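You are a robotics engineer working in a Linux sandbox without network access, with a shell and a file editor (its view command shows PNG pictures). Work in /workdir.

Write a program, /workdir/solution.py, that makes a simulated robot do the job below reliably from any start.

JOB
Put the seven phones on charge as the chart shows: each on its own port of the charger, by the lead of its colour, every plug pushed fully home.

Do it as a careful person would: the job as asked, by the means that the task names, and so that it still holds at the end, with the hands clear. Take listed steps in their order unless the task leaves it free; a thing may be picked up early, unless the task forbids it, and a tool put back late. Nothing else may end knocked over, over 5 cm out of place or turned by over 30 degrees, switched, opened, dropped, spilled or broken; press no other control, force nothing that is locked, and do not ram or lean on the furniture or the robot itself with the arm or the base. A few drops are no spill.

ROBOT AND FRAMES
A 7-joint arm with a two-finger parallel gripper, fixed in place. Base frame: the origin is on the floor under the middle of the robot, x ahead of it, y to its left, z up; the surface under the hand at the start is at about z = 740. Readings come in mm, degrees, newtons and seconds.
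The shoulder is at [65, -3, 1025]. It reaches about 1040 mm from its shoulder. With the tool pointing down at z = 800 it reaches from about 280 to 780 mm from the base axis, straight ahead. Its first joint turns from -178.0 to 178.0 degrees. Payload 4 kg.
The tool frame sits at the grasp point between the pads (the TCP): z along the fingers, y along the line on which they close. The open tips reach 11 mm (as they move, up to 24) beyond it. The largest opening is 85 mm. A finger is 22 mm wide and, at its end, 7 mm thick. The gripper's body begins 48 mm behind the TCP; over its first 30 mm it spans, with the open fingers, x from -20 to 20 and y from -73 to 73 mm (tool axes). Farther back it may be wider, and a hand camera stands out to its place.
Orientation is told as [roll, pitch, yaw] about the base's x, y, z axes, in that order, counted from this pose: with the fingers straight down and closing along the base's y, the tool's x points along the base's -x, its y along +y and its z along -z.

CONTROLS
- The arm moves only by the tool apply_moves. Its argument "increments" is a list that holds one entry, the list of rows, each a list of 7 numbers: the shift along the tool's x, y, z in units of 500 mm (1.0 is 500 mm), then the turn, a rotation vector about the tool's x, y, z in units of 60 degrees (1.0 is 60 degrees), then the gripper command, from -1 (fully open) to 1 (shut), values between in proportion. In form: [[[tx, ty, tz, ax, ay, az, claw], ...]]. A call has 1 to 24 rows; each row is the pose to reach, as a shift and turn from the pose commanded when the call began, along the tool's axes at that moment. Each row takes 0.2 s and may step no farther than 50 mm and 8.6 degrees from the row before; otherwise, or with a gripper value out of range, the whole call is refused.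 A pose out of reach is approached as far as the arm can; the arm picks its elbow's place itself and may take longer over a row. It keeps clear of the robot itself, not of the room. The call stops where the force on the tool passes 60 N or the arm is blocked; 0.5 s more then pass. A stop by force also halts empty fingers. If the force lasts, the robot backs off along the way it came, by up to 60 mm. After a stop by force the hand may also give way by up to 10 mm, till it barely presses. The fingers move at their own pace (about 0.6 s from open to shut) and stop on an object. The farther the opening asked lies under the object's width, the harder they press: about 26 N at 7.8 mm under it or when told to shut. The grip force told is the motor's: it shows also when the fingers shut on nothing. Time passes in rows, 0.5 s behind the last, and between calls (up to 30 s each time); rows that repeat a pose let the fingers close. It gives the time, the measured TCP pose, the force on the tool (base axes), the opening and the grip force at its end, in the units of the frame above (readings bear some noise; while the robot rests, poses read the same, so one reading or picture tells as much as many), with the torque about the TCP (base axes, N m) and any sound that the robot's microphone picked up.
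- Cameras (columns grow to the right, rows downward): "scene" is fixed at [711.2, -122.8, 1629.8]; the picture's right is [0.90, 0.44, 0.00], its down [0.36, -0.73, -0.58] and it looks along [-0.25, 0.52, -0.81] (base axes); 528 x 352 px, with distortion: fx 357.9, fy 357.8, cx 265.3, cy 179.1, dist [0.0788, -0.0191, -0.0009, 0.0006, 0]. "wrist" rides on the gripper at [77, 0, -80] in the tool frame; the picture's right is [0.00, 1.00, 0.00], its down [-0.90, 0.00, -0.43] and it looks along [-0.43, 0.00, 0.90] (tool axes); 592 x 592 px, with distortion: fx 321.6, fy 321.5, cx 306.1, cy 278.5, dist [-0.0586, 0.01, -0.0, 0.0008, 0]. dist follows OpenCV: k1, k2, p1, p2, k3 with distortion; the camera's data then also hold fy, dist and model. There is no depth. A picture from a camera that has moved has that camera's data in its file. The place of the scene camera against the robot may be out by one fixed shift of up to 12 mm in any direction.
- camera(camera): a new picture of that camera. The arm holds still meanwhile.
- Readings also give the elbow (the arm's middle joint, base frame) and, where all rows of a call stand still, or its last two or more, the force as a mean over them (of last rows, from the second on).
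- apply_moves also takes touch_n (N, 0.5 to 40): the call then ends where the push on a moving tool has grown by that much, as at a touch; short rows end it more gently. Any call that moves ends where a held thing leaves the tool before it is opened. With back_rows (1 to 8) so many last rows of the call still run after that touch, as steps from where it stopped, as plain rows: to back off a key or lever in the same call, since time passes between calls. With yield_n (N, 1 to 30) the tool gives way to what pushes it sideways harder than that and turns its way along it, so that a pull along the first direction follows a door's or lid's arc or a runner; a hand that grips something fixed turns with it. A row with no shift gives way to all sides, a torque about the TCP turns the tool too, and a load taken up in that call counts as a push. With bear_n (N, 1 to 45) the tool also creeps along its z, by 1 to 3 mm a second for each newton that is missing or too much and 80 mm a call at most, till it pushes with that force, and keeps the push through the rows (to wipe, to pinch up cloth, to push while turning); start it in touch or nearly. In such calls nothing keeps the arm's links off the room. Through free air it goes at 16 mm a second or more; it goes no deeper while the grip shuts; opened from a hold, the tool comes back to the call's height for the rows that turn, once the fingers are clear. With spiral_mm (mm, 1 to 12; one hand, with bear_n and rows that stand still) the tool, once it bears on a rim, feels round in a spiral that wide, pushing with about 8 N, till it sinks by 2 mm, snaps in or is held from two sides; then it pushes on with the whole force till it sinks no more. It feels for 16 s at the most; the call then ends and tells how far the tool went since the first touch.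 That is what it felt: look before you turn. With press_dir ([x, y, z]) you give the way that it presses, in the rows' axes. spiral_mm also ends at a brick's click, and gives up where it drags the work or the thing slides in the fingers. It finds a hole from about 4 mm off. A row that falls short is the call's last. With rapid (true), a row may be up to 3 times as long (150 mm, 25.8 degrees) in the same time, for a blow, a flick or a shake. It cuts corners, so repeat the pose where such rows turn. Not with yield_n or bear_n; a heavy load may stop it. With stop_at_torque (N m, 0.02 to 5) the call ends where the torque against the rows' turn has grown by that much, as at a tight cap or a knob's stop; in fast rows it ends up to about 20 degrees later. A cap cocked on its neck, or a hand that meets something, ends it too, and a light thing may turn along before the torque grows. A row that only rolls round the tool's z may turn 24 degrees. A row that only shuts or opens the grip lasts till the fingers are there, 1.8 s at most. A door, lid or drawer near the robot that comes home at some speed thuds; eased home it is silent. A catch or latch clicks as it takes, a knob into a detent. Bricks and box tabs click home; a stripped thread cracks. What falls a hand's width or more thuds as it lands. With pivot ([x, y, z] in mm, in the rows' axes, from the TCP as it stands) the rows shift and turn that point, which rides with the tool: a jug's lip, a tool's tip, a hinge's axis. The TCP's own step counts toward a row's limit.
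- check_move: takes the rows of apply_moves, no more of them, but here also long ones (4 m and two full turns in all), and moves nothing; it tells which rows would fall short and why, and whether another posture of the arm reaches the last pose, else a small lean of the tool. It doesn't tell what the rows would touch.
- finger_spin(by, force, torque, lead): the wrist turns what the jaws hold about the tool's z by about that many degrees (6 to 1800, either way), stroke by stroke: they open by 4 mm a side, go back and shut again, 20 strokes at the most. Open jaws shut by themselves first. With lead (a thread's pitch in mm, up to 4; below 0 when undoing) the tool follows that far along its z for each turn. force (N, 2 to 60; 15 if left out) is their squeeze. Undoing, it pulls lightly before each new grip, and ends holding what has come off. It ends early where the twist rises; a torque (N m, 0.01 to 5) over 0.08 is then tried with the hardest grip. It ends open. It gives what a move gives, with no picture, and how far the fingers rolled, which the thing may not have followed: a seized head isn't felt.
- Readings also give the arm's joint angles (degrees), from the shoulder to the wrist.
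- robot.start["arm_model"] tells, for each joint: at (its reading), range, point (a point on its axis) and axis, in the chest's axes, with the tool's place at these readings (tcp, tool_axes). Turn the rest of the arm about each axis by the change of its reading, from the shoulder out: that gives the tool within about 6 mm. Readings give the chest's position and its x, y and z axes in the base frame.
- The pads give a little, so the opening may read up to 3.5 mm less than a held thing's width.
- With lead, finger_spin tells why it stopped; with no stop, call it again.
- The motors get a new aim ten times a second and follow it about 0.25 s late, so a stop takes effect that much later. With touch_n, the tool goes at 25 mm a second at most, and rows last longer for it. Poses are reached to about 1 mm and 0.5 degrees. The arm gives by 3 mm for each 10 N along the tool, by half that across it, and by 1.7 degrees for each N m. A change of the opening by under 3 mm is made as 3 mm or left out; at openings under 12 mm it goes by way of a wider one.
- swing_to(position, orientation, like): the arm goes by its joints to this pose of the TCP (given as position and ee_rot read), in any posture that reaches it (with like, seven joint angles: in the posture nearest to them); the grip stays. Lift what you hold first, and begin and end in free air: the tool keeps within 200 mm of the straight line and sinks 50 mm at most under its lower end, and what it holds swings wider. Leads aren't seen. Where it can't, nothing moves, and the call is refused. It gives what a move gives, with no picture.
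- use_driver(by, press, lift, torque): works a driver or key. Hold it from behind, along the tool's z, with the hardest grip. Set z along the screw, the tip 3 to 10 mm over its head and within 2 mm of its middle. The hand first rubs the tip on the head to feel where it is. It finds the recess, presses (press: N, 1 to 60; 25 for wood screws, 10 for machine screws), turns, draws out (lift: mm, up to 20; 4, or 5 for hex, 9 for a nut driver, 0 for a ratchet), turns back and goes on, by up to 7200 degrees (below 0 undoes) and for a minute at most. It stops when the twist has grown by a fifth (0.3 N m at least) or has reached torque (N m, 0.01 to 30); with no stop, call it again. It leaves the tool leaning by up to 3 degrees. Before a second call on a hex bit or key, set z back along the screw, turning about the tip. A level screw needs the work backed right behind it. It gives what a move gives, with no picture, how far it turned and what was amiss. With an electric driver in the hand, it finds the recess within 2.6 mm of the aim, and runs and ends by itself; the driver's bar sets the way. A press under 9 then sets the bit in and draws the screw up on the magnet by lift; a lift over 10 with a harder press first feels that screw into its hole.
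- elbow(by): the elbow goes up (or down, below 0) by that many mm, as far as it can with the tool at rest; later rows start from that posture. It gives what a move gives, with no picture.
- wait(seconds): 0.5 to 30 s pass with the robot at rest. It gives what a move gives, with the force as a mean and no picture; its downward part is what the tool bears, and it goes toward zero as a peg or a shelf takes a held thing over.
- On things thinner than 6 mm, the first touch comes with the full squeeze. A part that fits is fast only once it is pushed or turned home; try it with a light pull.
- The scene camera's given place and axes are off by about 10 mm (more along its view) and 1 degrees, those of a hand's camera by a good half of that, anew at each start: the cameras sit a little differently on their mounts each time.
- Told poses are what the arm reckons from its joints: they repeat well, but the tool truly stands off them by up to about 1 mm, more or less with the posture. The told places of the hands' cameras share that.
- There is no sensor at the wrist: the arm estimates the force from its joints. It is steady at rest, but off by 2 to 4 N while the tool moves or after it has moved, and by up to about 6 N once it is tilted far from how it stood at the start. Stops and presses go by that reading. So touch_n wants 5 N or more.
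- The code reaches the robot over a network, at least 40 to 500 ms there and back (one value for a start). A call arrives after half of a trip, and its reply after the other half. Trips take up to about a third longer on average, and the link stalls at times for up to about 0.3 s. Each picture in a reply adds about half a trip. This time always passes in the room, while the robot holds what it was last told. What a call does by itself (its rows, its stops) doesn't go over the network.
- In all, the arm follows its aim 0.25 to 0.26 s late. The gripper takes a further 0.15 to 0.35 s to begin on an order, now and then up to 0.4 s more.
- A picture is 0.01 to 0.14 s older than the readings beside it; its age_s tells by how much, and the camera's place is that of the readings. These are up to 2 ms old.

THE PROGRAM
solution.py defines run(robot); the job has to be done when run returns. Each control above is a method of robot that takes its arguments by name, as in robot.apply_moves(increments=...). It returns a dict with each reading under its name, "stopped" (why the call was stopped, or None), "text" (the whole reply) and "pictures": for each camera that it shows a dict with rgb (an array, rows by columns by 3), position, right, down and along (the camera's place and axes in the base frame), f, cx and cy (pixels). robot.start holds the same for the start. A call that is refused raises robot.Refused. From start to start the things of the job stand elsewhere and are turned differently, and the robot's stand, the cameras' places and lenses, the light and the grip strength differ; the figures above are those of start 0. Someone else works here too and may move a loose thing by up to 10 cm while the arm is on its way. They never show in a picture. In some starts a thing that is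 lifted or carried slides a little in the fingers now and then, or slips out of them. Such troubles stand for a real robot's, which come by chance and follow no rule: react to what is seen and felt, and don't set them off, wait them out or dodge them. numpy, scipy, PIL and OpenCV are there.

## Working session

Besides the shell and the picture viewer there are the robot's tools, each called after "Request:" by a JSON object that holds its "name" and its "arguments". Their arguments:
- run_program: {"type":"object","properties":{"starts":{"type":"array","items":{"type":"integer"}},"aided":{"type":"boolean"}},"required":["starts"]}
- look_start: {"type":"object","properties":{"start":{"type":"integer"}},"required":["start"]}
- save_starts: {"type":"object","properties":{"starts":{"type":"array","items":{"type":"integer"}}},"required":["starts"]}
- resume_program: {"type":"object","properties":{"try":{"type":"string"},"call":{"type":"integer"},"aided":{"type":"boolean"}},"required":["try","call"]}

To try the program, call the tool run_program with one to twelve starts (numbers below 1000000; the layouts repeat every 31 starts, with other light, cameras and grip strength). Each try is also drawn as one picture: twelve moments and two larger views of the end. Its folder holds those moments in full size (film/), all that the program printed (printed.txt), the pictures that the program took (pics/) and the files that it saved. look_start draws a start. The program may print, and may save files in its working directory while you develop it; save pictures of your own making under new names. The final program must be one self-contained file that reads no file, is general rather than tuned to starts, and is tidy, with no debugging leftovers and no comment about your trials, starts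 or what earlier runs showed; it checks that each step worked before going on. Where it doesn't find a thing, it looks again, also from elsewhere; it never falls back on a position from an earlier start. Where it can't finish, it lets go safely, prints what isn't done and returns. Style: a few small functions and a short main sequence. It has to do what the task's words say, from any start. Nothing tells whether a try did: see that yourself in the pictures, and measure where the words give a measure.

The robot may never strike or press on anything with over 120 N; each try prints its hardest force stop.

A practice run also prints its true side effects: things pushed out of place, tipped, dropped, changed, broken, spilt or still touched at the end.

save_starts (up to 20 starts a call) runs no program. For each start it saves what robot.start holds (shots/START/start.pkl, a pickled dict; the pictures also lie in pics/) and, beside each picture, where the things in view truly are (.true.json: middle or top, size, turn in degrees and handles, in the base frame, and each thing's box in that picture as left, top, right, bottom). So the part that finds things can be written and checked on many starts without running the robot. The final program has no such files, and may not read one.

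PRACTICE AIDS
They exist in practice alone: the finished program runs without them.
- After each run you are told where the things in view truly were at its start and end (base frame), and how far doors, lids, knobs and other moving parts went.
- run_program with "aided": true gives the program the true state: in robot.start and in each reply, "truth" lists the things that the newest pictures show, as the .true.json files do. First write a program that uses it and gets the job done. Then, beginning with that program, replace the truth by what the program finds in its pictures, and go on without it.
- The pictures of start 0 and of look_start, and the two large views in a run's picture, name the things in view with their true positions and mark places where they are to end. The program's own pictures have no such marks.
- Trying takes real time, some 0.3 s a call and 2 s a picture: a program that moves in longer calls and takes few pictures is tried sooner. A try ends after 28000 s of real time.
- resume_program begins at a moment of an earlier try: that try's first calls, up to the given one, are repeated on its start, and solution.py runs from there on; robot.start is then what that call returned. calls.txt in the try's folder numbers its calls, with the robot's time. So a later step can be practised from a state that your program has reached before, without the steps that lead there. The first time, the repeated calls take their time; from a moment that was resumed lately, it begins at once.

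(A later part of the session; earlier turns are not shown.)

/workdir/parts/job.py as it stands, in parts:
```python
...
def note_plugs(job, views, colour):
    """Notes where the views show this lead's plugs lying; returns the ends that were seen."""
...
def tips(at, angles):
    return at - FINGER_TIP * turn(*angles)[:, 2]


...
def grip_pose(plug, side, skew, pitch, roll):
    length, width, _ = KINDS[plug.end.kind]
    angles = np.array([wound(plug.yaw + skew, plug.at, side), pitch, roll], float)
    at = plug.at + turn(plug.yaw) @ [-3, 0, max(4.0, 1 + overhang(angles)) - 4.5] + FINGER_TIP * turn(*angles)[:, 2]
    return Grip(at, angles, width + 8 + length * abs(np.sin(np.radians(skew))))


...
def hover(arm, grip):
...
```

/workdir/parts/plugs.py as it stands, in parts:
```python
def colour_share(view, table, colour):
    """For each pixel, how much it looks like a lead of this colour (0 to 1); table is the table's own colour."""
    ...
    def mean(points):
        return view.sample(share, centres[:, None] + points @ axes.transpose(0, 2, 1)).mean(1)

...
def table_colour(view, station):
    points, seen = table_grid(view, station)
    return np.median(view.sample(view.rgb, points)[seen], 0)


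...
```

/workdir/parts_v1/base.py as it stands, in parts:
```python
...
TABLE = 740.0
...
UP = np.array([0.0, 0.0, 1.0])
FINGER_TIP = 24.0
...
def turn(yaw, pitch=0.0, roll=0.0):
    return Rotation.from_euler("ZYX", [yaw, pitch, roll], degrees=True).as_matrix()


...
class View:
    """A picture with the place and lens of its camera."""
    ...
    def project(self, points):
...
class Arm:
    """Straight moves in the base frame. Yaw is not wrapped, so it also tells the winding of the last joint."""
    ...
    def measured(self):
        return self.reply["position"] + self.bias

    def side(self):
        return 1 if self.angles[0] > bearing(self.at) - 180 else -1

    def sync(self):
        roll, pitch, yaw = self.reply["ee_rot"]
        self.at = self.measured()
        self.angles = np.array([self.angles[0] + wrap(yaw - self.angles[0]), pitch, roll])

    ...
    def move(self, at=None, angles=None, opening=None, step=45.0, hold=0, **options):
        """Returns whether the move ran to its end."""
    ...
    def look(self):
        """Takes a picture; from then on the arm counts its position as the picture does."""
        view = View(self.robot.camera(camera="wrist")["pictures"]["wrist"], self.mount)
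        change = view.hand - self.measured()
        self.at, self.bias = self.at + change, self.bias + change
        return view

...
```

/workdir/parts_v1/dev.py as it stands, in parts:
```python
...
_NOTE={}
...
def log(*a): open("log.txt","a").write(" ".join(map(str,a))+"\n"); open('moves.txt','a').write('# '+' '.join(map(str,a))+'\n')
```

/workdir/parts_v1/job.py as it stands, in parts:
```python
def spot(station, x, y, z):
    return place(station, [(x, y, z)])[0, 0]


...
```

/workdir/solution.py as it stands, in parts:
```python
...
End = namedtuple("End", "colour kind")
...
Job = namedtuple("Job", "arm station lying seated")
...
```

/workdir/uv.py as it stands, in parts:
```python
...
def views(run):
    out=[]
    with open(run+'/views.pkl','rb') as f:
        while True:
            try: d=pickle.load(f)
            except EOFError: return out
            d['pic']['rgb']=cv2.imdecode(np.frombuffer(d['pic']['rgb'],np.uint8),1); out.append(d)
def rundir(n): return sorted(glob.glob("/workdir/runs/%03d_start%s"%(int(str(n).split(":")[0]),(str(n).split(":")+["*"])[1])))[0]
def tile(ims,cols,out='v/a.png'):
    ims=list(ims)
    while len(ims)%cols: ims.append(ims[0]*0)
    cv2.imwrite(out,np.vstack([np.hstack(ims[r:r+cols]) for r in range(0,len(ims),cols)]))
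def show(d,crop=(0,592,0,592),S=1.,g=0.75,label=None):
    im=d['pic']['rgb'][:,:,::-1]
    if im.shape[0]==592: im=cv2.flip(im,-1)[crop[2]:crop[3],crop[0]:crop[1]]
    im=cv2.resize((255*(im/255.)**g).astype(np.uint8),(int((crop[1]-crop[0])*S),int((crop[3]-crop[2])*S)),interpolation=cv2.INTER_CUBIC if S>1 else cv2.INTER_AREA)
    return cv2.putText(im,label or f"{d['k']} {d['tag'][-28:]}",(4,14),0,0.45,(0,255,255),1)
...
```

View /workdir/v/a.png

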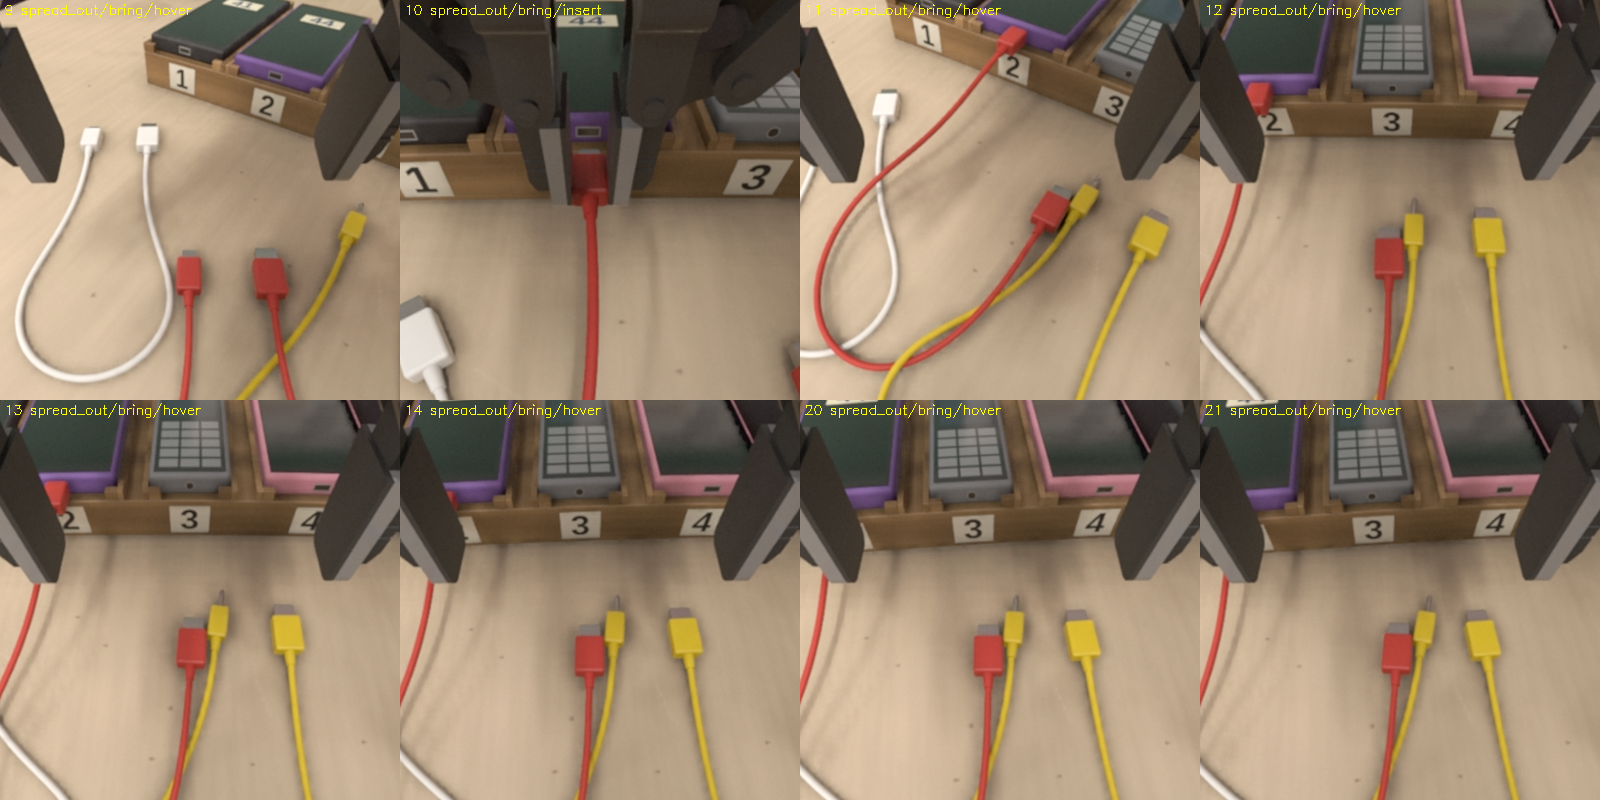

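```bash
cd /workdir; python ls.py 12:12 700 1500 | grep -E "black|green|CHECK" | cut -c1-170 | head -14; echo; python ls.py 12:10 0 620 | cut -c1-190 | head -48
```

```text
907 green wide plug [45.1 0 0] P101 {gr w -56,-184,6 1.23} way(-10,-0 0.018>0.005) w16.3 P102 T-4.1 P1.2*
930 black wide plug [45.1 0 0] P103 {bl w -33,-251,-19 0.75}
932 black wide plug [26 0 0] P104 {bl w -34,-251,-18 0.82} way(-15,4 0.088>0.005) DOWN[1.85, -0.23, 3.05] w16.3 P105 T-3.7 P-2.0 SET
955 black wide plug [45.1 0 0] P106 {bl w -48,-268,-38 0.96}
957 black wide plug [7 0 0] P107 {bl w -49,-267,-31 0.98} way(0,0 0.009>0.009) w16.3 P108 L[-12.37, -0.18, 1.71] T-7.2 P-7.3 SET
981 black wide plug [45.1 0 0] P109 {bl w -40,-271,-38 0.9}
983 black wide plug [7 0 0] P110 {bl w -42,-271,-31 0.94} way(0,0 0.008>0.008) w16.6 P111 T-6.5 P-5.5 SET
1008 black wide plug [45.1 0 0] P112 {bl w -40,-273,-39 0.93}
1010 black wide plug [6 0 0] P113 {bl w -44,-272,-31 0.96} w16.3 P114 T-7.6 F-5.0 P-4.5 SET
1033 black wide plug [45.1 0 0] P115 {bl w -39,-273,-42 0.9}
1035 black wide plug [3 0 0] P116 {bl w -43,-272,-31 0.95} w16.3 P117 T-8.2 F-8.0 SET
1058 black wide plug [45.1 0 0] P118 {bl w -36,-269,-39 0.9}
1060 black wide plug [6 -10 0] P119 {bl w -40,-269,-31 0.82;w 54,-374,-90 0.79} way(-5,-0 0.008>0.002) DOWN[0.57, 5.6, 3.69] P120 P121 P122 P123 P124
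1080 CHECK whs 0.82/-0.25 whw 1.17/0.5 res 1.04/-0.25 rew 0.0/14.0 yer 0.03/5.25 yew 0.0/14.0 bls 1.0/-0.5 blw 0.93/-1.0 ors 1.11/-0.0 orw 1.1/-0.75 grr 0.94/0.5 grw 1.15

 P0 coarse [617. 141. -3.] [644. 138. -1.5] 0.8 P1 P2 P3 P4 P5 P6 P7 P8 station [644.6 140.3 0.] 0.5 [-0.8 2.1 0.1 0.2 -0.0 0.0] 285 {bl w -82,28,29 1.21;s -102,67,30 1.14} {or w -53,-51,-2 
18 white small plug [-11 -20 0] P9 {wh s -87,384,-10 1.15;w -96,340,-12 1.05} w13.5 P10 T-3.3 P0.2*
40 white wide park [-12 0 0] P11 {wh w -93,338,-19 1.18}
42 red small plug [-9 -10 0] P12 {re w -133,245,-8 1.26;s -126,289,-7 1.25} w13.5 P13 T-3.2 P0.1*
63 red wide park [-8 0 0] P14 {re w -119,230,-52 1.24}
65 red wide park [-52 0 0] P15 {re w -120,230,-52 1.28} w16.5 SET
78 yellow round plug [-12 0 0] P16 {ye w -125,144,-10 1.25;r -117,188,-9 1.17} w11.2 P17 L[-15.76, -1.26, 0.72] T-4.0 P1.2*
100 yellow wide park [-10 0 0] P18 {ye w -111,134,-53 1.23}
102 yellow wide park [-53 0 0] P19 {ye w -111,133,-53 1.2} w16.8 SET
116 blue small plug [30 0 0] P20 {bl w -81,28,29 1.22;s -102,67,29 1.21} w13.5 P21 T-4.1 P0.6*
137 orange wide plug [-2 0 0] P22 {or w -52,-48,-29 1.28;s -59,-92,-24 1.25}
139 orange wide plug [-29 0 0] P23 {or w -52,-48,-29 1.23;s -60,-93,-25 1.1} w16.5 P24 T-5.3 P0.3*
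157 green wide park [18 0 0] P25 {gr w -70,-189,18 1.23;r -59,-232,25 0.99}
159 green round plug [-335 0 0] P26 {gr r -58,-232,22 1.13;w -70,-188,17 1.1} w11.2 P27 T-5.3 P1.2*
182 black wide park [-390 0 0] P28 {bl s -80,-335,-28 1.14;w -56,-296,-30 1.14} w16.5 SET
197 black small plug [-388 0 0] P29 {bl s -80,-334,-30 1.28;w -57,-268,-10 0.69} w13.5 P30 T-2.1 P1.4*
217 orange small plug [-385 0 0] P31 {or s -58,-92,-28 1.24}
219 orange small plug [-28 0 0] P32 {or s -59,-92,-26 1.27} way(0,0 0.011>0.011) w13.5 P33 T-3.9 P-0.2*
241 blue wide plug [29 0 0] P34 {bl w -22,12,3 1.08}
243 blue wide plug [3 -10 0] P35 {bl w -23,12,5 1.17} way(-0,4 0.047>0.009) w16.5 SET
258 blue wide plug [0 0 0] P36 {bl w -56,-5,6 1.22} way(-15,8 0.168>0.001) w16.5 P37 T-8.8 F-4.1 P-3.9 SET
284 blue wide plug [-0 0 0] P38 {bl w -53,-4,9 1.21} way(-15,8 0.184>0.002) DOWN[1.41, -0.1, 4.37]
294 blue wide plug [9 0 0] P39 {bl w -52,-11,2 1.23} way(-0,16 0.104>0.001) w0.0
306 blue wide plug [2 0 0] P40 {bl w -52,-46,-22 0.95}
308 blue wide plug [-22 0 0] P41 {bl w -52,-46,-22 0.92} way(-5,-16 0.09>0.004) w0.0
319 blue wide plug [-22 0 0] P42 {bl w -48,-7,-3 1.23}
321 blue wide plug [-3 0 0] P43 {bl w -48,-7,-1 1.21} way(-0,16 0.187>0.001) DOWN[0.3, 1.26, 5.06]
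331 blue wide plug [-1 0 0] P44 {bl w -50,-30,-11 1.02}
333 blue wide plug [-11 0 0] P45 {bl w -51,-30,-12 1.11} way(-15,8 0.162>0.002) w0.0
344 blue wide plug [-12 0 0] P46 {bl w -42,-57,-27 0.89}
346 blue wide plug [-27 0 0] P47 {bl w -42,-57,-27 0.86} way(0,-20 0.109>0.001) DOWN[-0.18, 0.84, 4.79]
356 blue wide plug [-27 0 0] P48 {bl w -44,-48,-26 0.97} way(-5,-16 0.124>0.006) DOWN[-0.06, -0.59, 5.1]
366 blue wide plug [-26 0 0] P49 {bl w -42,-27,-9 0.97}
368 blue wide plug [-9 0 0] P50 {bl w -42,-27,-11 0.96} way(-15,8 0.193>0.005) w1.5
379 blue wide plug [-11 0 0] P51 {bl w -28,-56,-16 1.06}
381 blue wide plug [-16 -10 0] P52 {bl w -28,-56,-17 1.07} way(-15,-24 0.089>0.001) DOWN[-0.51, -1.14, 6.84]
391 blue wide plug [-17 -10 0] P53 {bl w -26,-44,-19 1.03} way(-10,-28 0.077>0.002) DOWN[-1.79, 2.05, 0.08] w0.0
404 blue wide plug [-19 -10 0] P54 {bl s -26,-8,-10 0.94}
406 blue wide plug [-10 -10 0] P55 {bl w -26,-8,-8 0.93} way(-25,-24 0.064>0.001) DOWN[0.44, 1.59, 7.2]
416 blue wide plug [-8 -10 0] P56 {bl w -24,18,6 1.04}
418 blue wide plug [6 -10 0] P57 {bl w -24,17,6 1.05} way(5,-0 0.069>0.051) w16.8 SET
433 blue wide plug [0 0 0] P58 {bl w -46,1,0 1.06}
435 yellow wide plug [0 0 0] P59 {ye w -56,184,-5 1.2} way(-15,-4 0.049>0.001) w16.5 P60 T-5.2 P-0.0*
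457 red wide plug [0 0 0] P61 {re w -55,264,-5 1.28} way(-15,4 0.038>0.0) w16.8 P62 T-7.4 P-0.6*
477 white wide plug [-19 0 0] P63 {wh w -86,329,-31 1.18} way(-15,-4 0.028>0.0) w16.8 P64 T-5.1 P-0.2*
498 green wide plug [17 0 0] P65 {gr w -58,-180,10 1.24} way(-15,4 0.03>0.001) w16.5 P66 T-5.2 P0.0*
517 black wide plug [-10 0 0] P67 {bl w -29,-260,150 0.77}
519 black wide plug [-30 -20 0] P68 {bl } P69 P70 P71 P72 {bl s -45,-0,0 0.99} {bl w -30,-259,162 0.86}
```

```bash
cd /workdir; cat > mv.py <<'E'
import sys
from uv import *
# python mv.py "12:10=[1,2] 12:12=[3]" "kw"
ims=[];kw=eval('dict(%s)'%(sys.argv[2] if len(sys.argv)>2 else 'S=0.66')); cols=kw.pop('cols',4)
for part in sys.argv[1].split():
    r,ids=part.split('='); V=views(rundir(r))
    ims+=[show(V[i],label=f"{r} P{i}",**kw) for i in eval(ids) if i<len(V)]
tile(ims,cols)
E
python mv.py "12:10=[20,34,36,38] 12:12=[104,106,107,110]" "crop=(60,540,40,592),S=0.8,cols=4"
```

```text
(no output)
```

View /workdir/v/a.png

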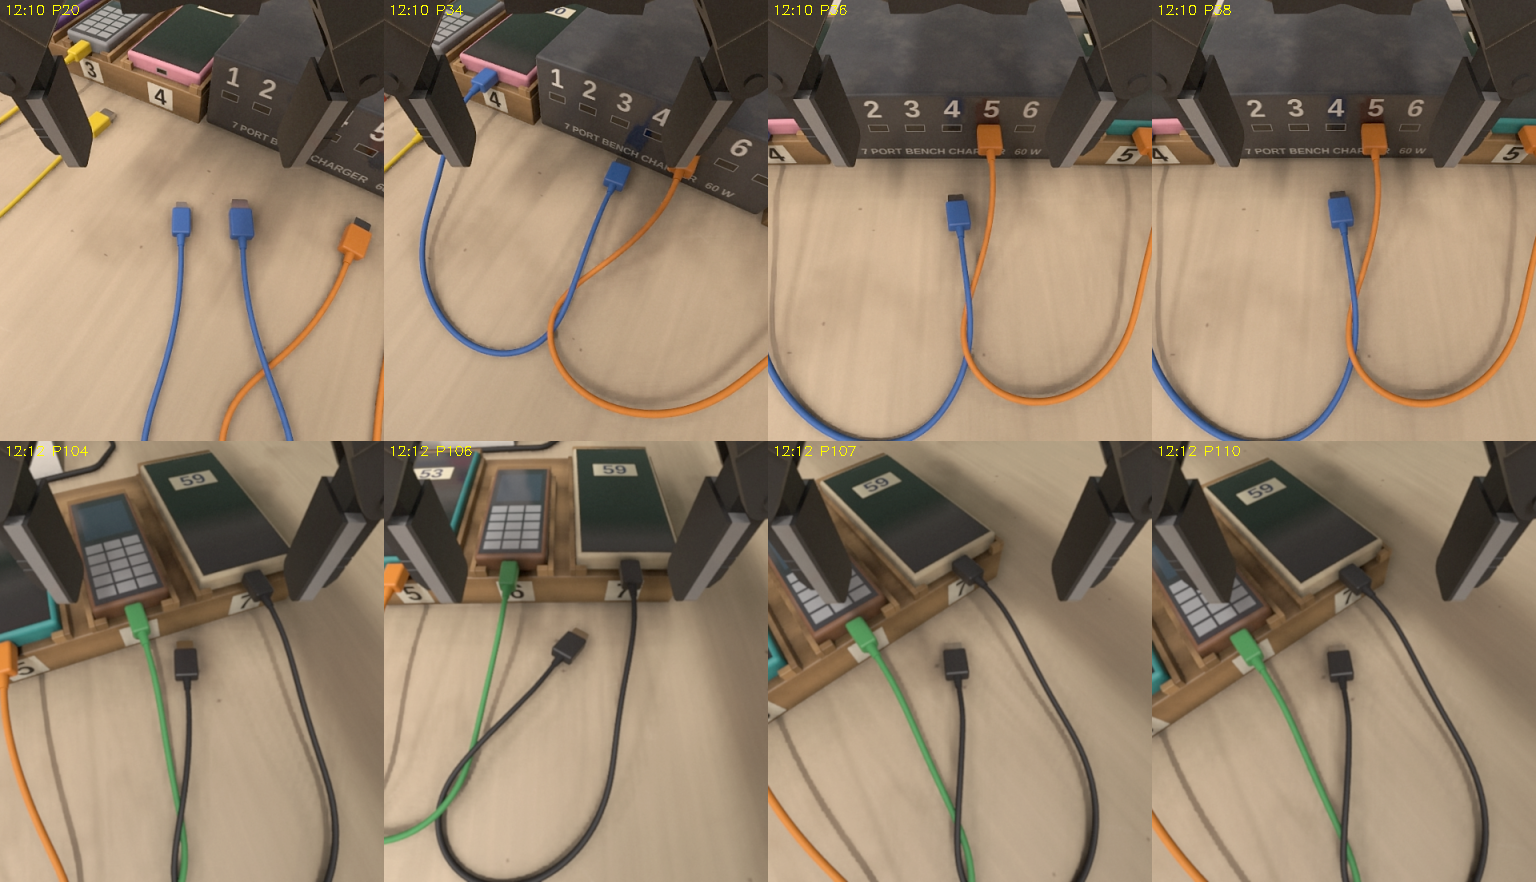

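```bash
cd /workdir; cp -r parts parts_v2; mkdir -p exp; cat > mkexp.sh <<'E'
#!/bin/sh
# sh mkexp.sh exp/file.py 12:12  -> solution.py with station/mount of that run
python - "$2" > /tmp/consts.py <<'P'
import sys
from uv import *
n=views(rundir(sys.argv[1]))[-1]['note']
print(f"STATION=np.array({n['station'].tolist()});MOUNT=np.array({n['mount'].tolist()})")
P
cat parts/base.py parts/calib.py parts/plugs.py parts/job.py /tmp/consts.py $1 parts/dev.py > solution.py
E
cat > exp/e1.py <<'E'
def run(robot):
    arm = Arm(robot); arm.mount = MOUNT; arm.opening = 85
    job = Job(arm, STATION, {}, set()); _NOTE.update(station=STATION, mount=MOUNT)
    for end, shift, spin, force in ((End("red","wide"), (0,30,0), 0, 6), (End("red","wide"), (-40,0,0), 30, 6), (End("yellow","round"), (-20,10,0), 0, 6), (End("yellow","wide"), (0,-30,0), 0, 12)):
        note_plugs(job, [arm.look()], end.colour)
        plug = job.lying[end]
        grip = grip_pose(plug, arm.side(), 0, 0, 0)
        note_plugs(job, [hover(arm, grip)], end.colour)
        plug = job.lying[end]
        grip = grip_pose(plug, arm.side(), 0, 0, 0)
        arm.move(opening=0)
        top = plug.at + [0,0,FINGER_TIP]
        arm.move(top + 12*UP, grip.angles, step=15)
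        arm.move(top, step=2, touch_n=force)
        log("touch", tips(arm.measured(), arm.angles)[2]-TABLE, arm.reply["wrist_force"])
        arm.move(arm.at + turn(plug.yaw) @ shift, arm.angles + [spin,0,0], step=4, bear_n=force)
        log("slid", tips(arm.measured(), arm.angles)[2]-TABLE, arm.reply["wrist_force"], arm.reply["text"][-200:])
        arm.sync()
        arm.move(arm.at + 65*UP, step=15)
        arm.move(opening=85)
        log("err", arm.measured()-arm.at)
        note_plugs(job, [arm.look()], end.colour)
E
sh mkexp.sh exp/e1.py 12:12; ls runs | tail -8
```

```text
011_start10
011_start5
012_start10
012_start11
012_start12
012_start2
012_start25
012_start5
```

Request:
{"name": "resume_program", "arguments": {"try": "012_start12", "call": 40}}

```text
start 12: the program ran to its end; ended at 118 s after 40 calls; force stops 0; side effects: none; picture: runs/013_start12/film.png
truly, at the start (base frame, mm): white phone lead middle [135.0, 592.0, 742.0]; wide white plug middle [177.0, 691.0, 744.0], turned -11.0 degrees; small white plug middle [134.0, 699.0, 744.0], turned -11.0 degrees; red phone lead middle [178.0, 455.0, 743.0]; wide red plug middle [223.0, 552.0, 745.0], turned -13.0 degrees; small red plug middle [180.0, 563.0, 744.0], turned -13.0 degrees; yellow phone lead middle [229.0, 483.0, 743.0]; wide yellow plug middle [318.0, 543.0, 744.0], turned -44.0 degrees; round yellow plug middle [289.0, 577.0, 744.0], turned -44.0 degrees; blue phone lead middle [304.0, 365.0, 742.0]; wide blue plug middle [402.0, 411.0, 744.0], turned -53.0 degrees; small blue plug middle [375.0, 446.0, 744.0], turned -53.0 degrees; orange phone lead middle [407.0, 368.0, 742.0]; wide orange plug middle [476.0, 455.0, 744.0], turned -61.0 degrees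; small orange plug middle [498.0, 416.0, 744.0], turned -61.0 degrees; green phone lead middle [494.0, 229.0, 743.0]
truly, at the end (base frame, mm): white phone lead middle [136.0, 590.0, 742.0]; wide white plug middle [177.0, 689.0, 744.0], turned -12.0 degrees; small white plug middle [134.0, 699.0, 744.0], turned -11.0 degrees; red phone lead middle [181.0, 584.0, 753.0]; wide red plug middle [263.0, 572.0, 745.0], turned -52.0 degrees; small red plug middle [272.0, 695.0, 777.0], turned -45.0 degrees; yellow phone lead middle [217.0, 500.0, 744.0]; wide yellow plug middle [328.0, 532.0, 744.0], turned -61.0 degrees; round yellow plug middle [290.0, 577.0, 744.0], turned -56.0 degrees; blue phone lead middle [304.0, 365.0, 742.0]; wide blue plug middle [402.0, 411.0, 744.0], turned -53.0 degrees; small blue plug middle [375.0, 446.0, 744.0], turned -53.0 degrees; orange phone lead middle [407.0, 368.0, 742.0]; wide orange plug middle [476.0, 455.0, 744.0], turned -61.0 degrees; small orange plug middle [498.0, 416.0, 744.0], turned -61.0 degrees; green phone lead middle [494.0, 229.0, 743.0]
```

```bash
cd /workdir; grep -v "^position\|^ee_rot\|^wrist\|^grip\|^joint\|^elbow\|^chest\|^mean" runs/013_start12/log.txt | cut -c1-200; grep bear_n runs/013_start12/moves.txt | cut -c1-330; python mv.py "13:12=[1,2,5,8,11]" "crop=(150,450,160,460),S=1.05,cols=5"
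```

```text
 seen red [('wide', array([-100.  ,  226.65]), 2, 1.24, 0.32)]
 seen red [('wide', array([-99.82, 226.82]), 2, 1.23, 0.33)]
touch 7.809908410992307 [0.7, 0.1, 1.2]
slid 3.109908410992375 [-0.1, -0.1, 0.3] 59.8, 139.4]
err [0.3 0.7 0.8]
 seen red [('wide', array([-97.11, 227.88]), 0, 1.24, 0.28)]
 seen red [('wide', array([-97.11, 227.88]), 0, 1.24, 0.28)]
 seen red [('wide', array([-97.53, 228.18]), -2, 1.23, 0.33)]
touch 7.867901675186658 [0.4, -0.7, 4.7]
slid 4.667901675186727 [0.1, 1.3, 0.5] 55.4, 157.9]
err [ 0.1  0.  -0.6]
 seen red [('small', array([-102.47,  226.18]), -4, 1.17, -0.09)]
 seen yellow [('wide', array([-85.06, 169.82]), -1, 1.19, 0.34), ('round', array([-82.05, 212.4 ]), -7, 0.96, -0.35)]
 seen yellow [('wide', array([-85.18, 169.53]), -1, 1.22, 0.37), ('round', array([-82.06, 212.36]), -7, 1.11, -0.39)]
touch 8.1957249690048 [0.2, -0.1, 1.0]
slid 7.6957249690048 [5.3, 1.1, 7.3] 2.1]
err [-2.8 -0.8 -4.7]
 seen yellow [('wide', array([-85.4 , 169.99]), -3, 1.19, 0.33), ('round', array([-84.41, 213.71]), -10, 1.1, -0.37)]
 seen yellow [('wide', array([-85.23, 169.81]), -3, 1.19, 0.34), ('round', array([-84.24, 213.53]), -11, 1.11, -0.37)]
 seen yellow [('wide', array([-85.47, 170.18]), -4, 1.2, 0.37), ('round', array([-84.29, 213.65]), -11, 1.0, -0.27)]
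touch 8.00583645865811 [-0.2, 0.1, 1.9]
slid 7.605836458658132 [-4.0, 4.6, 12.3] bow: [299.0, 260.9, 1252.0]
err [ 2.6 -5.5 -8.5]
 seen yellow [('wide', array([-85.94, 154.29]), -17, 1.26, 0.38), ('round', array([-83.71, 213.35]), -13, 0.91, -0.2)]
7 t74.9 n8 [244.7, 592.8, 767.1] [0.2, 0.0, 47.1] F[-0.1, -0.1, 0.3] T[-0.05, 0.12, 0.11] w0.0 g27.2 J[61.4, 60.9, -25.2, 64.3, 25.4, 59.8, 139.4] [] {'bear_n': 6}
17 t87.9 n11 [238.6, 548.8, 768.7] [-0.2, -0.2, 72.6] F[0.1, 1.3, 0.5] T[-0.27, 0.09, 0.03] w0.0 g25.2 J[55.8, 57.5, -32.0, 76.2, 33.2, 55.4, 157.9] [] {'bear_n': 6}
27 t101.8 n6 [270.9, 572.6, 771.7] [0.1, -0.3, 38.3] F[5.3, 1.1, 7.3] T[-0.1, 0.41, -0.01] w0.0 g24.0 J[57.7, 59.3, -26.1, 67.6, 26.4, 58.4, 132.1] [] {'bear_n': 6}
37 t114.6 n8 [330.7, 525.7, 771.5] [0.6, 0.0, 41.2] F[-4.0, 4.6, 12.3] T[-0.15, 0.36, 0.11] w0.0 g24.0 J[48.5, 57.8, -28.4, 72.6, 28.3, 56.3, 140.1] [] {'bear_n': 12}
```

View /workdir/v/a.png

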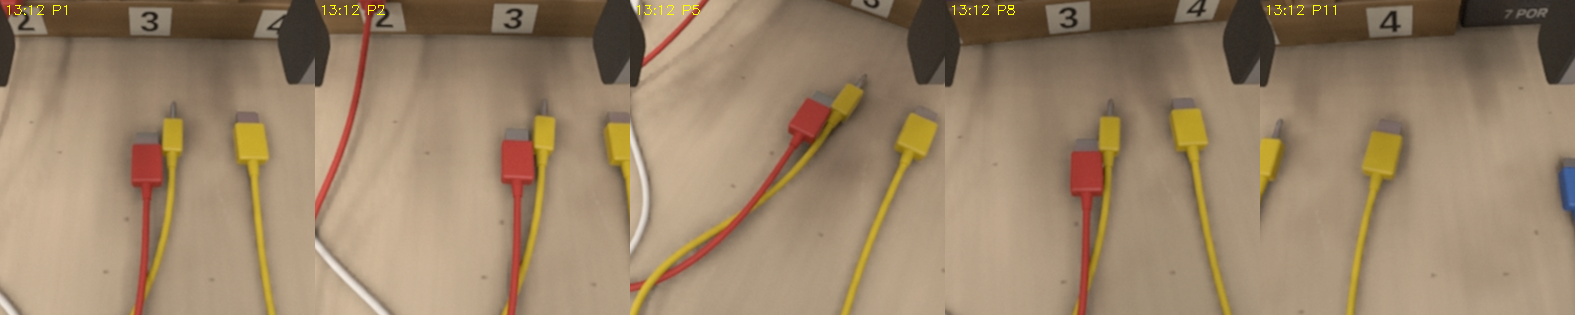

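```bash
cd /workdir; python ls.py 12:2 | grep -E "black|CHECK" | cut -c1-200 | head -8; python ls.py 12:5 | grep -E "CHECK" | cut -c1-100; cat t16.py | head -40; cat parts/calib.py
```

```text
193 black small plug [12 0 0] P26 {bl w -117,-243,-32 1.18;s -142,-279,-32 1.13} w13.7 P27 T-2.0* P-0.3
213 black wide park [13 0 0] P28 {bl w -97,-238,26 0.85}
215 black wide park [-289 0 0] P29 {bl } P30 P31 P32 P33 {re w -24,259,0 1.18} {ye w -53,181,-1 1.27} {wh w -60,433,-26 0.98;s -40,472,-26 0.9} {gr w -53,-179,0 1.15;r -52,-223,-1 0.99} {bl w -98,-238
228 black wide park [-287 0 0] P34 {bl } P35 P36 P37 P38 {re w -24,259,0 1.19} {ye w -53,181,-2 1.27} {wh w -60,433,-25 1.03;s -40,472,-25 0.92} {gr w -52,-179,1 1.14;r -51,-223,-1 0.99} {bl w -97,-23
238 black wide park [-287 0 0] P39 {bl } P40 P41 P42 P43 {re w -24,260,0 1.18} {ye w -53,181,-2 1.27} {wh w -60,433,-25 0.99;s -40,472,-26 0.88} {gr w -52,-178,1 1.15;r -51,-223,-1 1.0} {bl w -97,-238
248 black wide park [-287 0 0] P44 {bl } P45 P46 P47 P48 {re w -24,259,-1 1.2} {ye w -53,181,-1 1.26} {wh w -60,433,-25 1.02;s -40,472,-25 0.92} {gr w -52,-179,0 1.13;r -51,-223,0 0.99} {bl w -97,-238
258 black wide park [-286 0 0] P49 {bl } P50 P51 P52 P53 {re w -24,260,0 1.19} {ye w -53,181,-2 1.27} {wh w -60,433,-25 1.02;s -40,472,-27 0.91} {gr w -52,-178,1 1.14;r -51,-222,-1 1.0} {bl w -97,-238
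268 black wide park [-287 0 0] P54 {bl } P55 P56 P57 P58 {re w -24,260,-1 1.18} {ye w -53,181,-1 1.27} {wh w -60,433,-25 1.03;s -40,472,-25 0.93} {gr w -52,-179,0 1.16;r -52,-223,-1 1.0} {bl w -97,-23
469 CHECK whs 0.86/1.0 whw 1.19/1.0 res 1.04/1.0 rew 1.17/-0.5 yer 0.94/0.25 yew 1.02/-0.75 bls 1.11
545 CHECK whs 0.87/1.25 whw 1.19/1.0 res 1.02/0.25 rew 1.14/-0.5 yer 0.95/-0.25 yew 1.02/-0.75 bls 1
571 CHECK whs 0.88/1.25 whw 1.19/1.0 res 1.03/0.75 rew 1.13/-0.25 yer 0.92/-0.0 yew 1.02/-0.75 bls 1
import glob,pickle,json,types
src=''.join(open(f'parts/{f}.py').read() for f in ('base','calib','plugs','job')); exec(src)
from uv import *
ims=[]
for r,c in (('010_start6','green'),('010_start0','yellow'),('009_start2','blue'),('010_start7','yellow'),('009_start2','green'),('010_start1','red')):
    r='runs/'+r
    m,pose=pickle.load(open(r+'/mount.pkl','rb')); VV=views(r); V=[View(VV[i]['pic'],m) for i in (1,5,10,6)]
    F=[(p.score,p,v) for v in V for p in find_plugs(v,pose,c)]
    F.sort(key=lambda f:-f[0]); F=[a for k,a in enumerate(F) if all(np.linalg.norm(a[1].at-b[1].at)>14 for b in F[:k])]
    for s,p,v in F[:2]:
        sh=colour_share(v,table_colour(v,pose),c); S=6
        u,w=v.project(p.at).astype(int); 
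        cr=lambda im:cv2.resize(cv2.getRectSubPix(im,(45,55),(float(u),float(w))),None,fx=S,fy=S,interpolation=cv2.INTER_CUBIC)
        a,b=cr(v.rgb[:,:,::-1].copy()),cr(np.repeat((sh*255).astype(np.uint8)[...,None],3,2))
        L,W,_=KINDS[p.end.kind]; q=(v.project(p.at+lattice((0,0,0),(L/2,W/2,4.5),(L,W,9))@turn(p.yaw).T)-[u-22.5,w-27.5])*S
        cv2.polylines(b,[cv2.convexHull(q.astype(np.int32))],True,(0,0,255))
        ims.append(cv2.putText(np.vstack([a,b]),f'{r[9:]} {p.end.kind} {s:.2f} {p.wideness:.2f}',(2,12),0,.45,(255,0,0)))
tile(ims,6)


def feature_tracks(views):
    """Features seen in three or more views, as arrays: track number, view number, ray in the camera's axes."""
    sift, found, owner = cv2.SIFT_create(1500, contrastThreshold=0.02, enable_precise_upscale=True), [], {}
    for view in views:
        grey = (255 * (view.rgb.mean(2) / 255) ** 0.6).astype(np.uint8)
        keys, marks = sift.detectAndCompute(grey, None)
        found.append((view.rays([k.pt for k in keys]), np.sqrt(marks / marks.sum(1, keepdims=True))))

    def root(node):
        while owner.setdefault(node, node) != node:
            node = owner[node]
        return node

    for i, j in itertools.combinations(range(len(views)), 2):
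        for m, second in cv2.BFMatcher().knnMatch(found[i][1], found[j][1], k=2):
            a, b = found[i][0][m.queryIdx], found[j][0][m.trainIdx]
            if m.distance < 0.75 * second.distance and np.linalg.norm(a - b) > 0.01:
                normal = np.cross(views[i].axes @ a, views[j].axes @ b)
                if abs(normal @ (views[i].at - views[j].at)) < 12 * np.linalg.norm(normal):
                    owner[root((i, *a))] = root((j, *b))
    groups = {}
    for node in list(owner):
        groups.setdefault(root(node), []).append(node)
    groups = [g for g in groups.values() if len({node[0] for node in g}) == len(g) >= 3]
    table = np.array([(k, *node) for k, g in enumerate(groups) for node in g]).reshape(-1, 5)
    return table[:, 0].astype(int), table[:, 1].astype(int), table[:, 2:]


def feature_misses(views, tracks, mount):
    """How far (pixels) each ray passes by the point where its track's rays meet, and that point's distance."""
    track, seen, ray = tracks
    for view in views:
        view.remount(mount)
    at = np.array([view.at for view in views])[seen]
    way = np.einsum("nij,nj->ni", np.array([view.axes for view in views])[seen], ray)
    across = np.eye(3) - way[:, :, None] * way[:, None, :]
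    left, right = np.zeros((track.max() + 1, 3, 3)), np.zeros((track.max() + 1, 3, 1))
    np.add.at(left, track, across)
    np.add.at(right, track, across @ at[:, :, None])
    towards = np.linalg.solve(left + 1e-9 * np.eye(3), right)[track, :, 0] - at
    distance = np.linalg.norm(towards, axis=1)
    return (towards / distance[:, None] - way) * views[0].lens[0, 0], distance


def agree(views, tracks, mount, free, limits):
    """Changes the mount along the free directions till the views agree on their features."""
    for limit in np.repeat(limits, 2):
        miss, distance = feature_misses(views, tracks, mount)
        size = np.linalg.norm(miss, axis=1)
        good = ~np.isin(tracks[0], tracks[0][(size > limit) | (distance < 100) | (distance > 700)])
        slope = np.array([(feature_misses(views, tracks, mount + 1e-4 * d)[0] - miss).ravel() / 1e-4 for d in free])
        weighted = slope * np.repeat(good / (1 + (3 * size / limit) ** 2), 3)
        mount = mount - np.linalg.solve(weighted @ slope.T + 1e-3 * np.eye(len(free)), weighted @ miss.ravel()) @ free
    return mount, good.sum()


def finger_shift(views, mount):
    """The camera's shift that puts the outline of the open pads on their picture."""
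    edges = [(11, 44, z, 0, 1, 0) for z in range(-20, 5, 2)] + [(11, 49.1, z, 0, -1, 0) for z in range(-22, -8)]
    edges += [(x, 42.5, 9.9, 0, 0, 1) for x in range(-5, 7)] + [(-10.8, 42.5, z, -1, 0, 0) for z in range(-20, 3, 2)]
    edges = np.vstack([edges, np.array(edges) * [1, -1, 1, 1, -1, 1]])
    grey = np.percentile([view.rgb.mean(2) for view in views], 75, axis=0).astype(np.float32)
    view, shift = views[0], np.zeros(3)
    view.remount(mount)
    for span, gap in ((6, 0.8), (1.2, 0.4), (0.4, 0.4)):
        shifts = lattice(shift, [span] * 3, [span / 8] * 3)
        light, dark = (view.sample(grey, view.hand + (edges[:, :3] + side * edges[:, 3:] - shifts[:, None]) @ view.hand_axes.T)
                       for side in (gap, -gap))
        shift = shifts[(light - dark).sum(1).argmax()]
    return shift


def fit_mount(views):
    """Shift and turn of the hand camera on its mount, and the number of features that bear it out."""
    tracks = feature_tracks(views)
    mount, _ = agree(views, tracks, np.zeros(6), np.eye(6), [12, 6, 3, 2, 1.2])
    for _ in range(2):
        mount[:3] += finger_shift(views, mount)
        mount, support = agree(views, tracks, mount, np.eye(6)[3:], [4, 2, 1.2])
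    for view in views:
        view.remount(mount)
    return mount, support


def rim_marks(width, height):
    """Points (y, z, lightness) on a port's light rim, inside it and around it."""
    angle = np.radians(np.arange(0, 360, 15))
    ring = np.c_[np.cos(angle), np.sin(angle)]
    if width > height:
        ring /= np.abs(ring).max(1, keepdims=True)
    return np.vstack([np.c_[ring * (np.array([width, height]) / 2 + out), np.full(len(ring), light)]
                      for out, light in ((0, 1), (-1.3, -0.7), (1.3, -0.3))])


def fit_charger(views, pose):
    """The charger's pose from the digits and port rims on its face, and how well the rims match."""
    digits = [(0, y + a, 54.5 + b, 1) for y in PORT_Y for a in (-1.5, 1.5) for b in (-3, 0, 3)]
    digits += [(0, y + a, z, -1) for y in PORT_Y for a, z in ((-11, 54), (11, 54), (-11, 45), (11, 45), (0, 65), (0, 28))]
    rims = [(0, y + a, PORT_Z + b, light) for y in PORT_Y for a, b, light in rim_marks(14, 6.7)]
    for marks, blur, span, step in ((digits, 2.5, (36, 40, 8), (3, 2.5, 2)), (digits, 2, (4, 4, 2), (0.5, 0.5, 0.5)),
                                    (rims, 0.7, (2, 2, 1), (0.4, 0.4, 0.25)), (rims, 0.7, (0.4, 0.4, 0.3), (0.1, 0.1, 0.1))):
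        marks, poses = np.array(marks), lattice(pose, span, step)
        points = place(poses, marks)
        scores = np.mean([likeness(view.sample(view.shade(blur), points), marks[:, 3]) for view in views], 0)
        pose = poses[scores.argmax()]
    return pose, scores.max()
```

```bash
cd /workdir; cat > lib.py <<'E'
import glob,pickle,json,types,sys
exec(''.join(open(f'/workdir/parts/{f}.py').read() for f in ('base','calib','plugs','job')))
from uv import *
_NOTE={}
def log(*a): pass
np.set_printoptions(precision=2,suppress=True,linewidth=200)
_C={}
def load(r):
    if r not in _C:
        VV=views(rundir(r)); n=VV[-1]['note']; _C[r]=(VV,n['station'],n['mount'])
    return _C[r]
def view(r,k):
    VV,st,m=load(r); return View(VV[k]['pic'],m),st
E
cat > t20.py <<'E'
from lib import *
ims=[]
for r,k,p in (('12:2',28,(-97,-238,5)),('12:2',29,(-97,-238,5)),('12:10',67,(-29,-260,5)),('12:10',68,(-29,-260,5)),('12:12',104,(-34,-251,5)),('12:12',120,(-40,-269,5)),('12:25',26,(-150,-290,5)),('12:5',-3,(-11,-81,38))):
    v,st=view(r,k); u,w=v.project(spot(st,*p)); S=2
    tb=table_colour(v,st)
    ratio=(cv2.GaussianBlur(v.rgb.astype(np.float32),(0,0),0.6)+8)/(tb+8); tint=ratio/ratio.mean(2,keepdims=True)-1
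    cr=lambda im:cv2.resize(cv2.flip(cv2.getRectSubPix(im,(100,110),(float(u),float(w))),-1),None,fx=S,fy=S,interpolation=cv2.INTER_CUBIC)
    g=lambda a:np.repeat((np.clip(a,0,1)*255).astype(np.uint8)[...,None],3,2)
    ims.append(np.vstack([cr(v.rgb[:,:,::-1].copy()),cr(g(colour_share(v,tb,'black'))),cr(g((tint[...,2]-tint[...,0])/0.6+0.33)),cr(g(ratio.mean(2)))]))
tile(ims,8)
E
python t20.py
```

```text
(no output)
```

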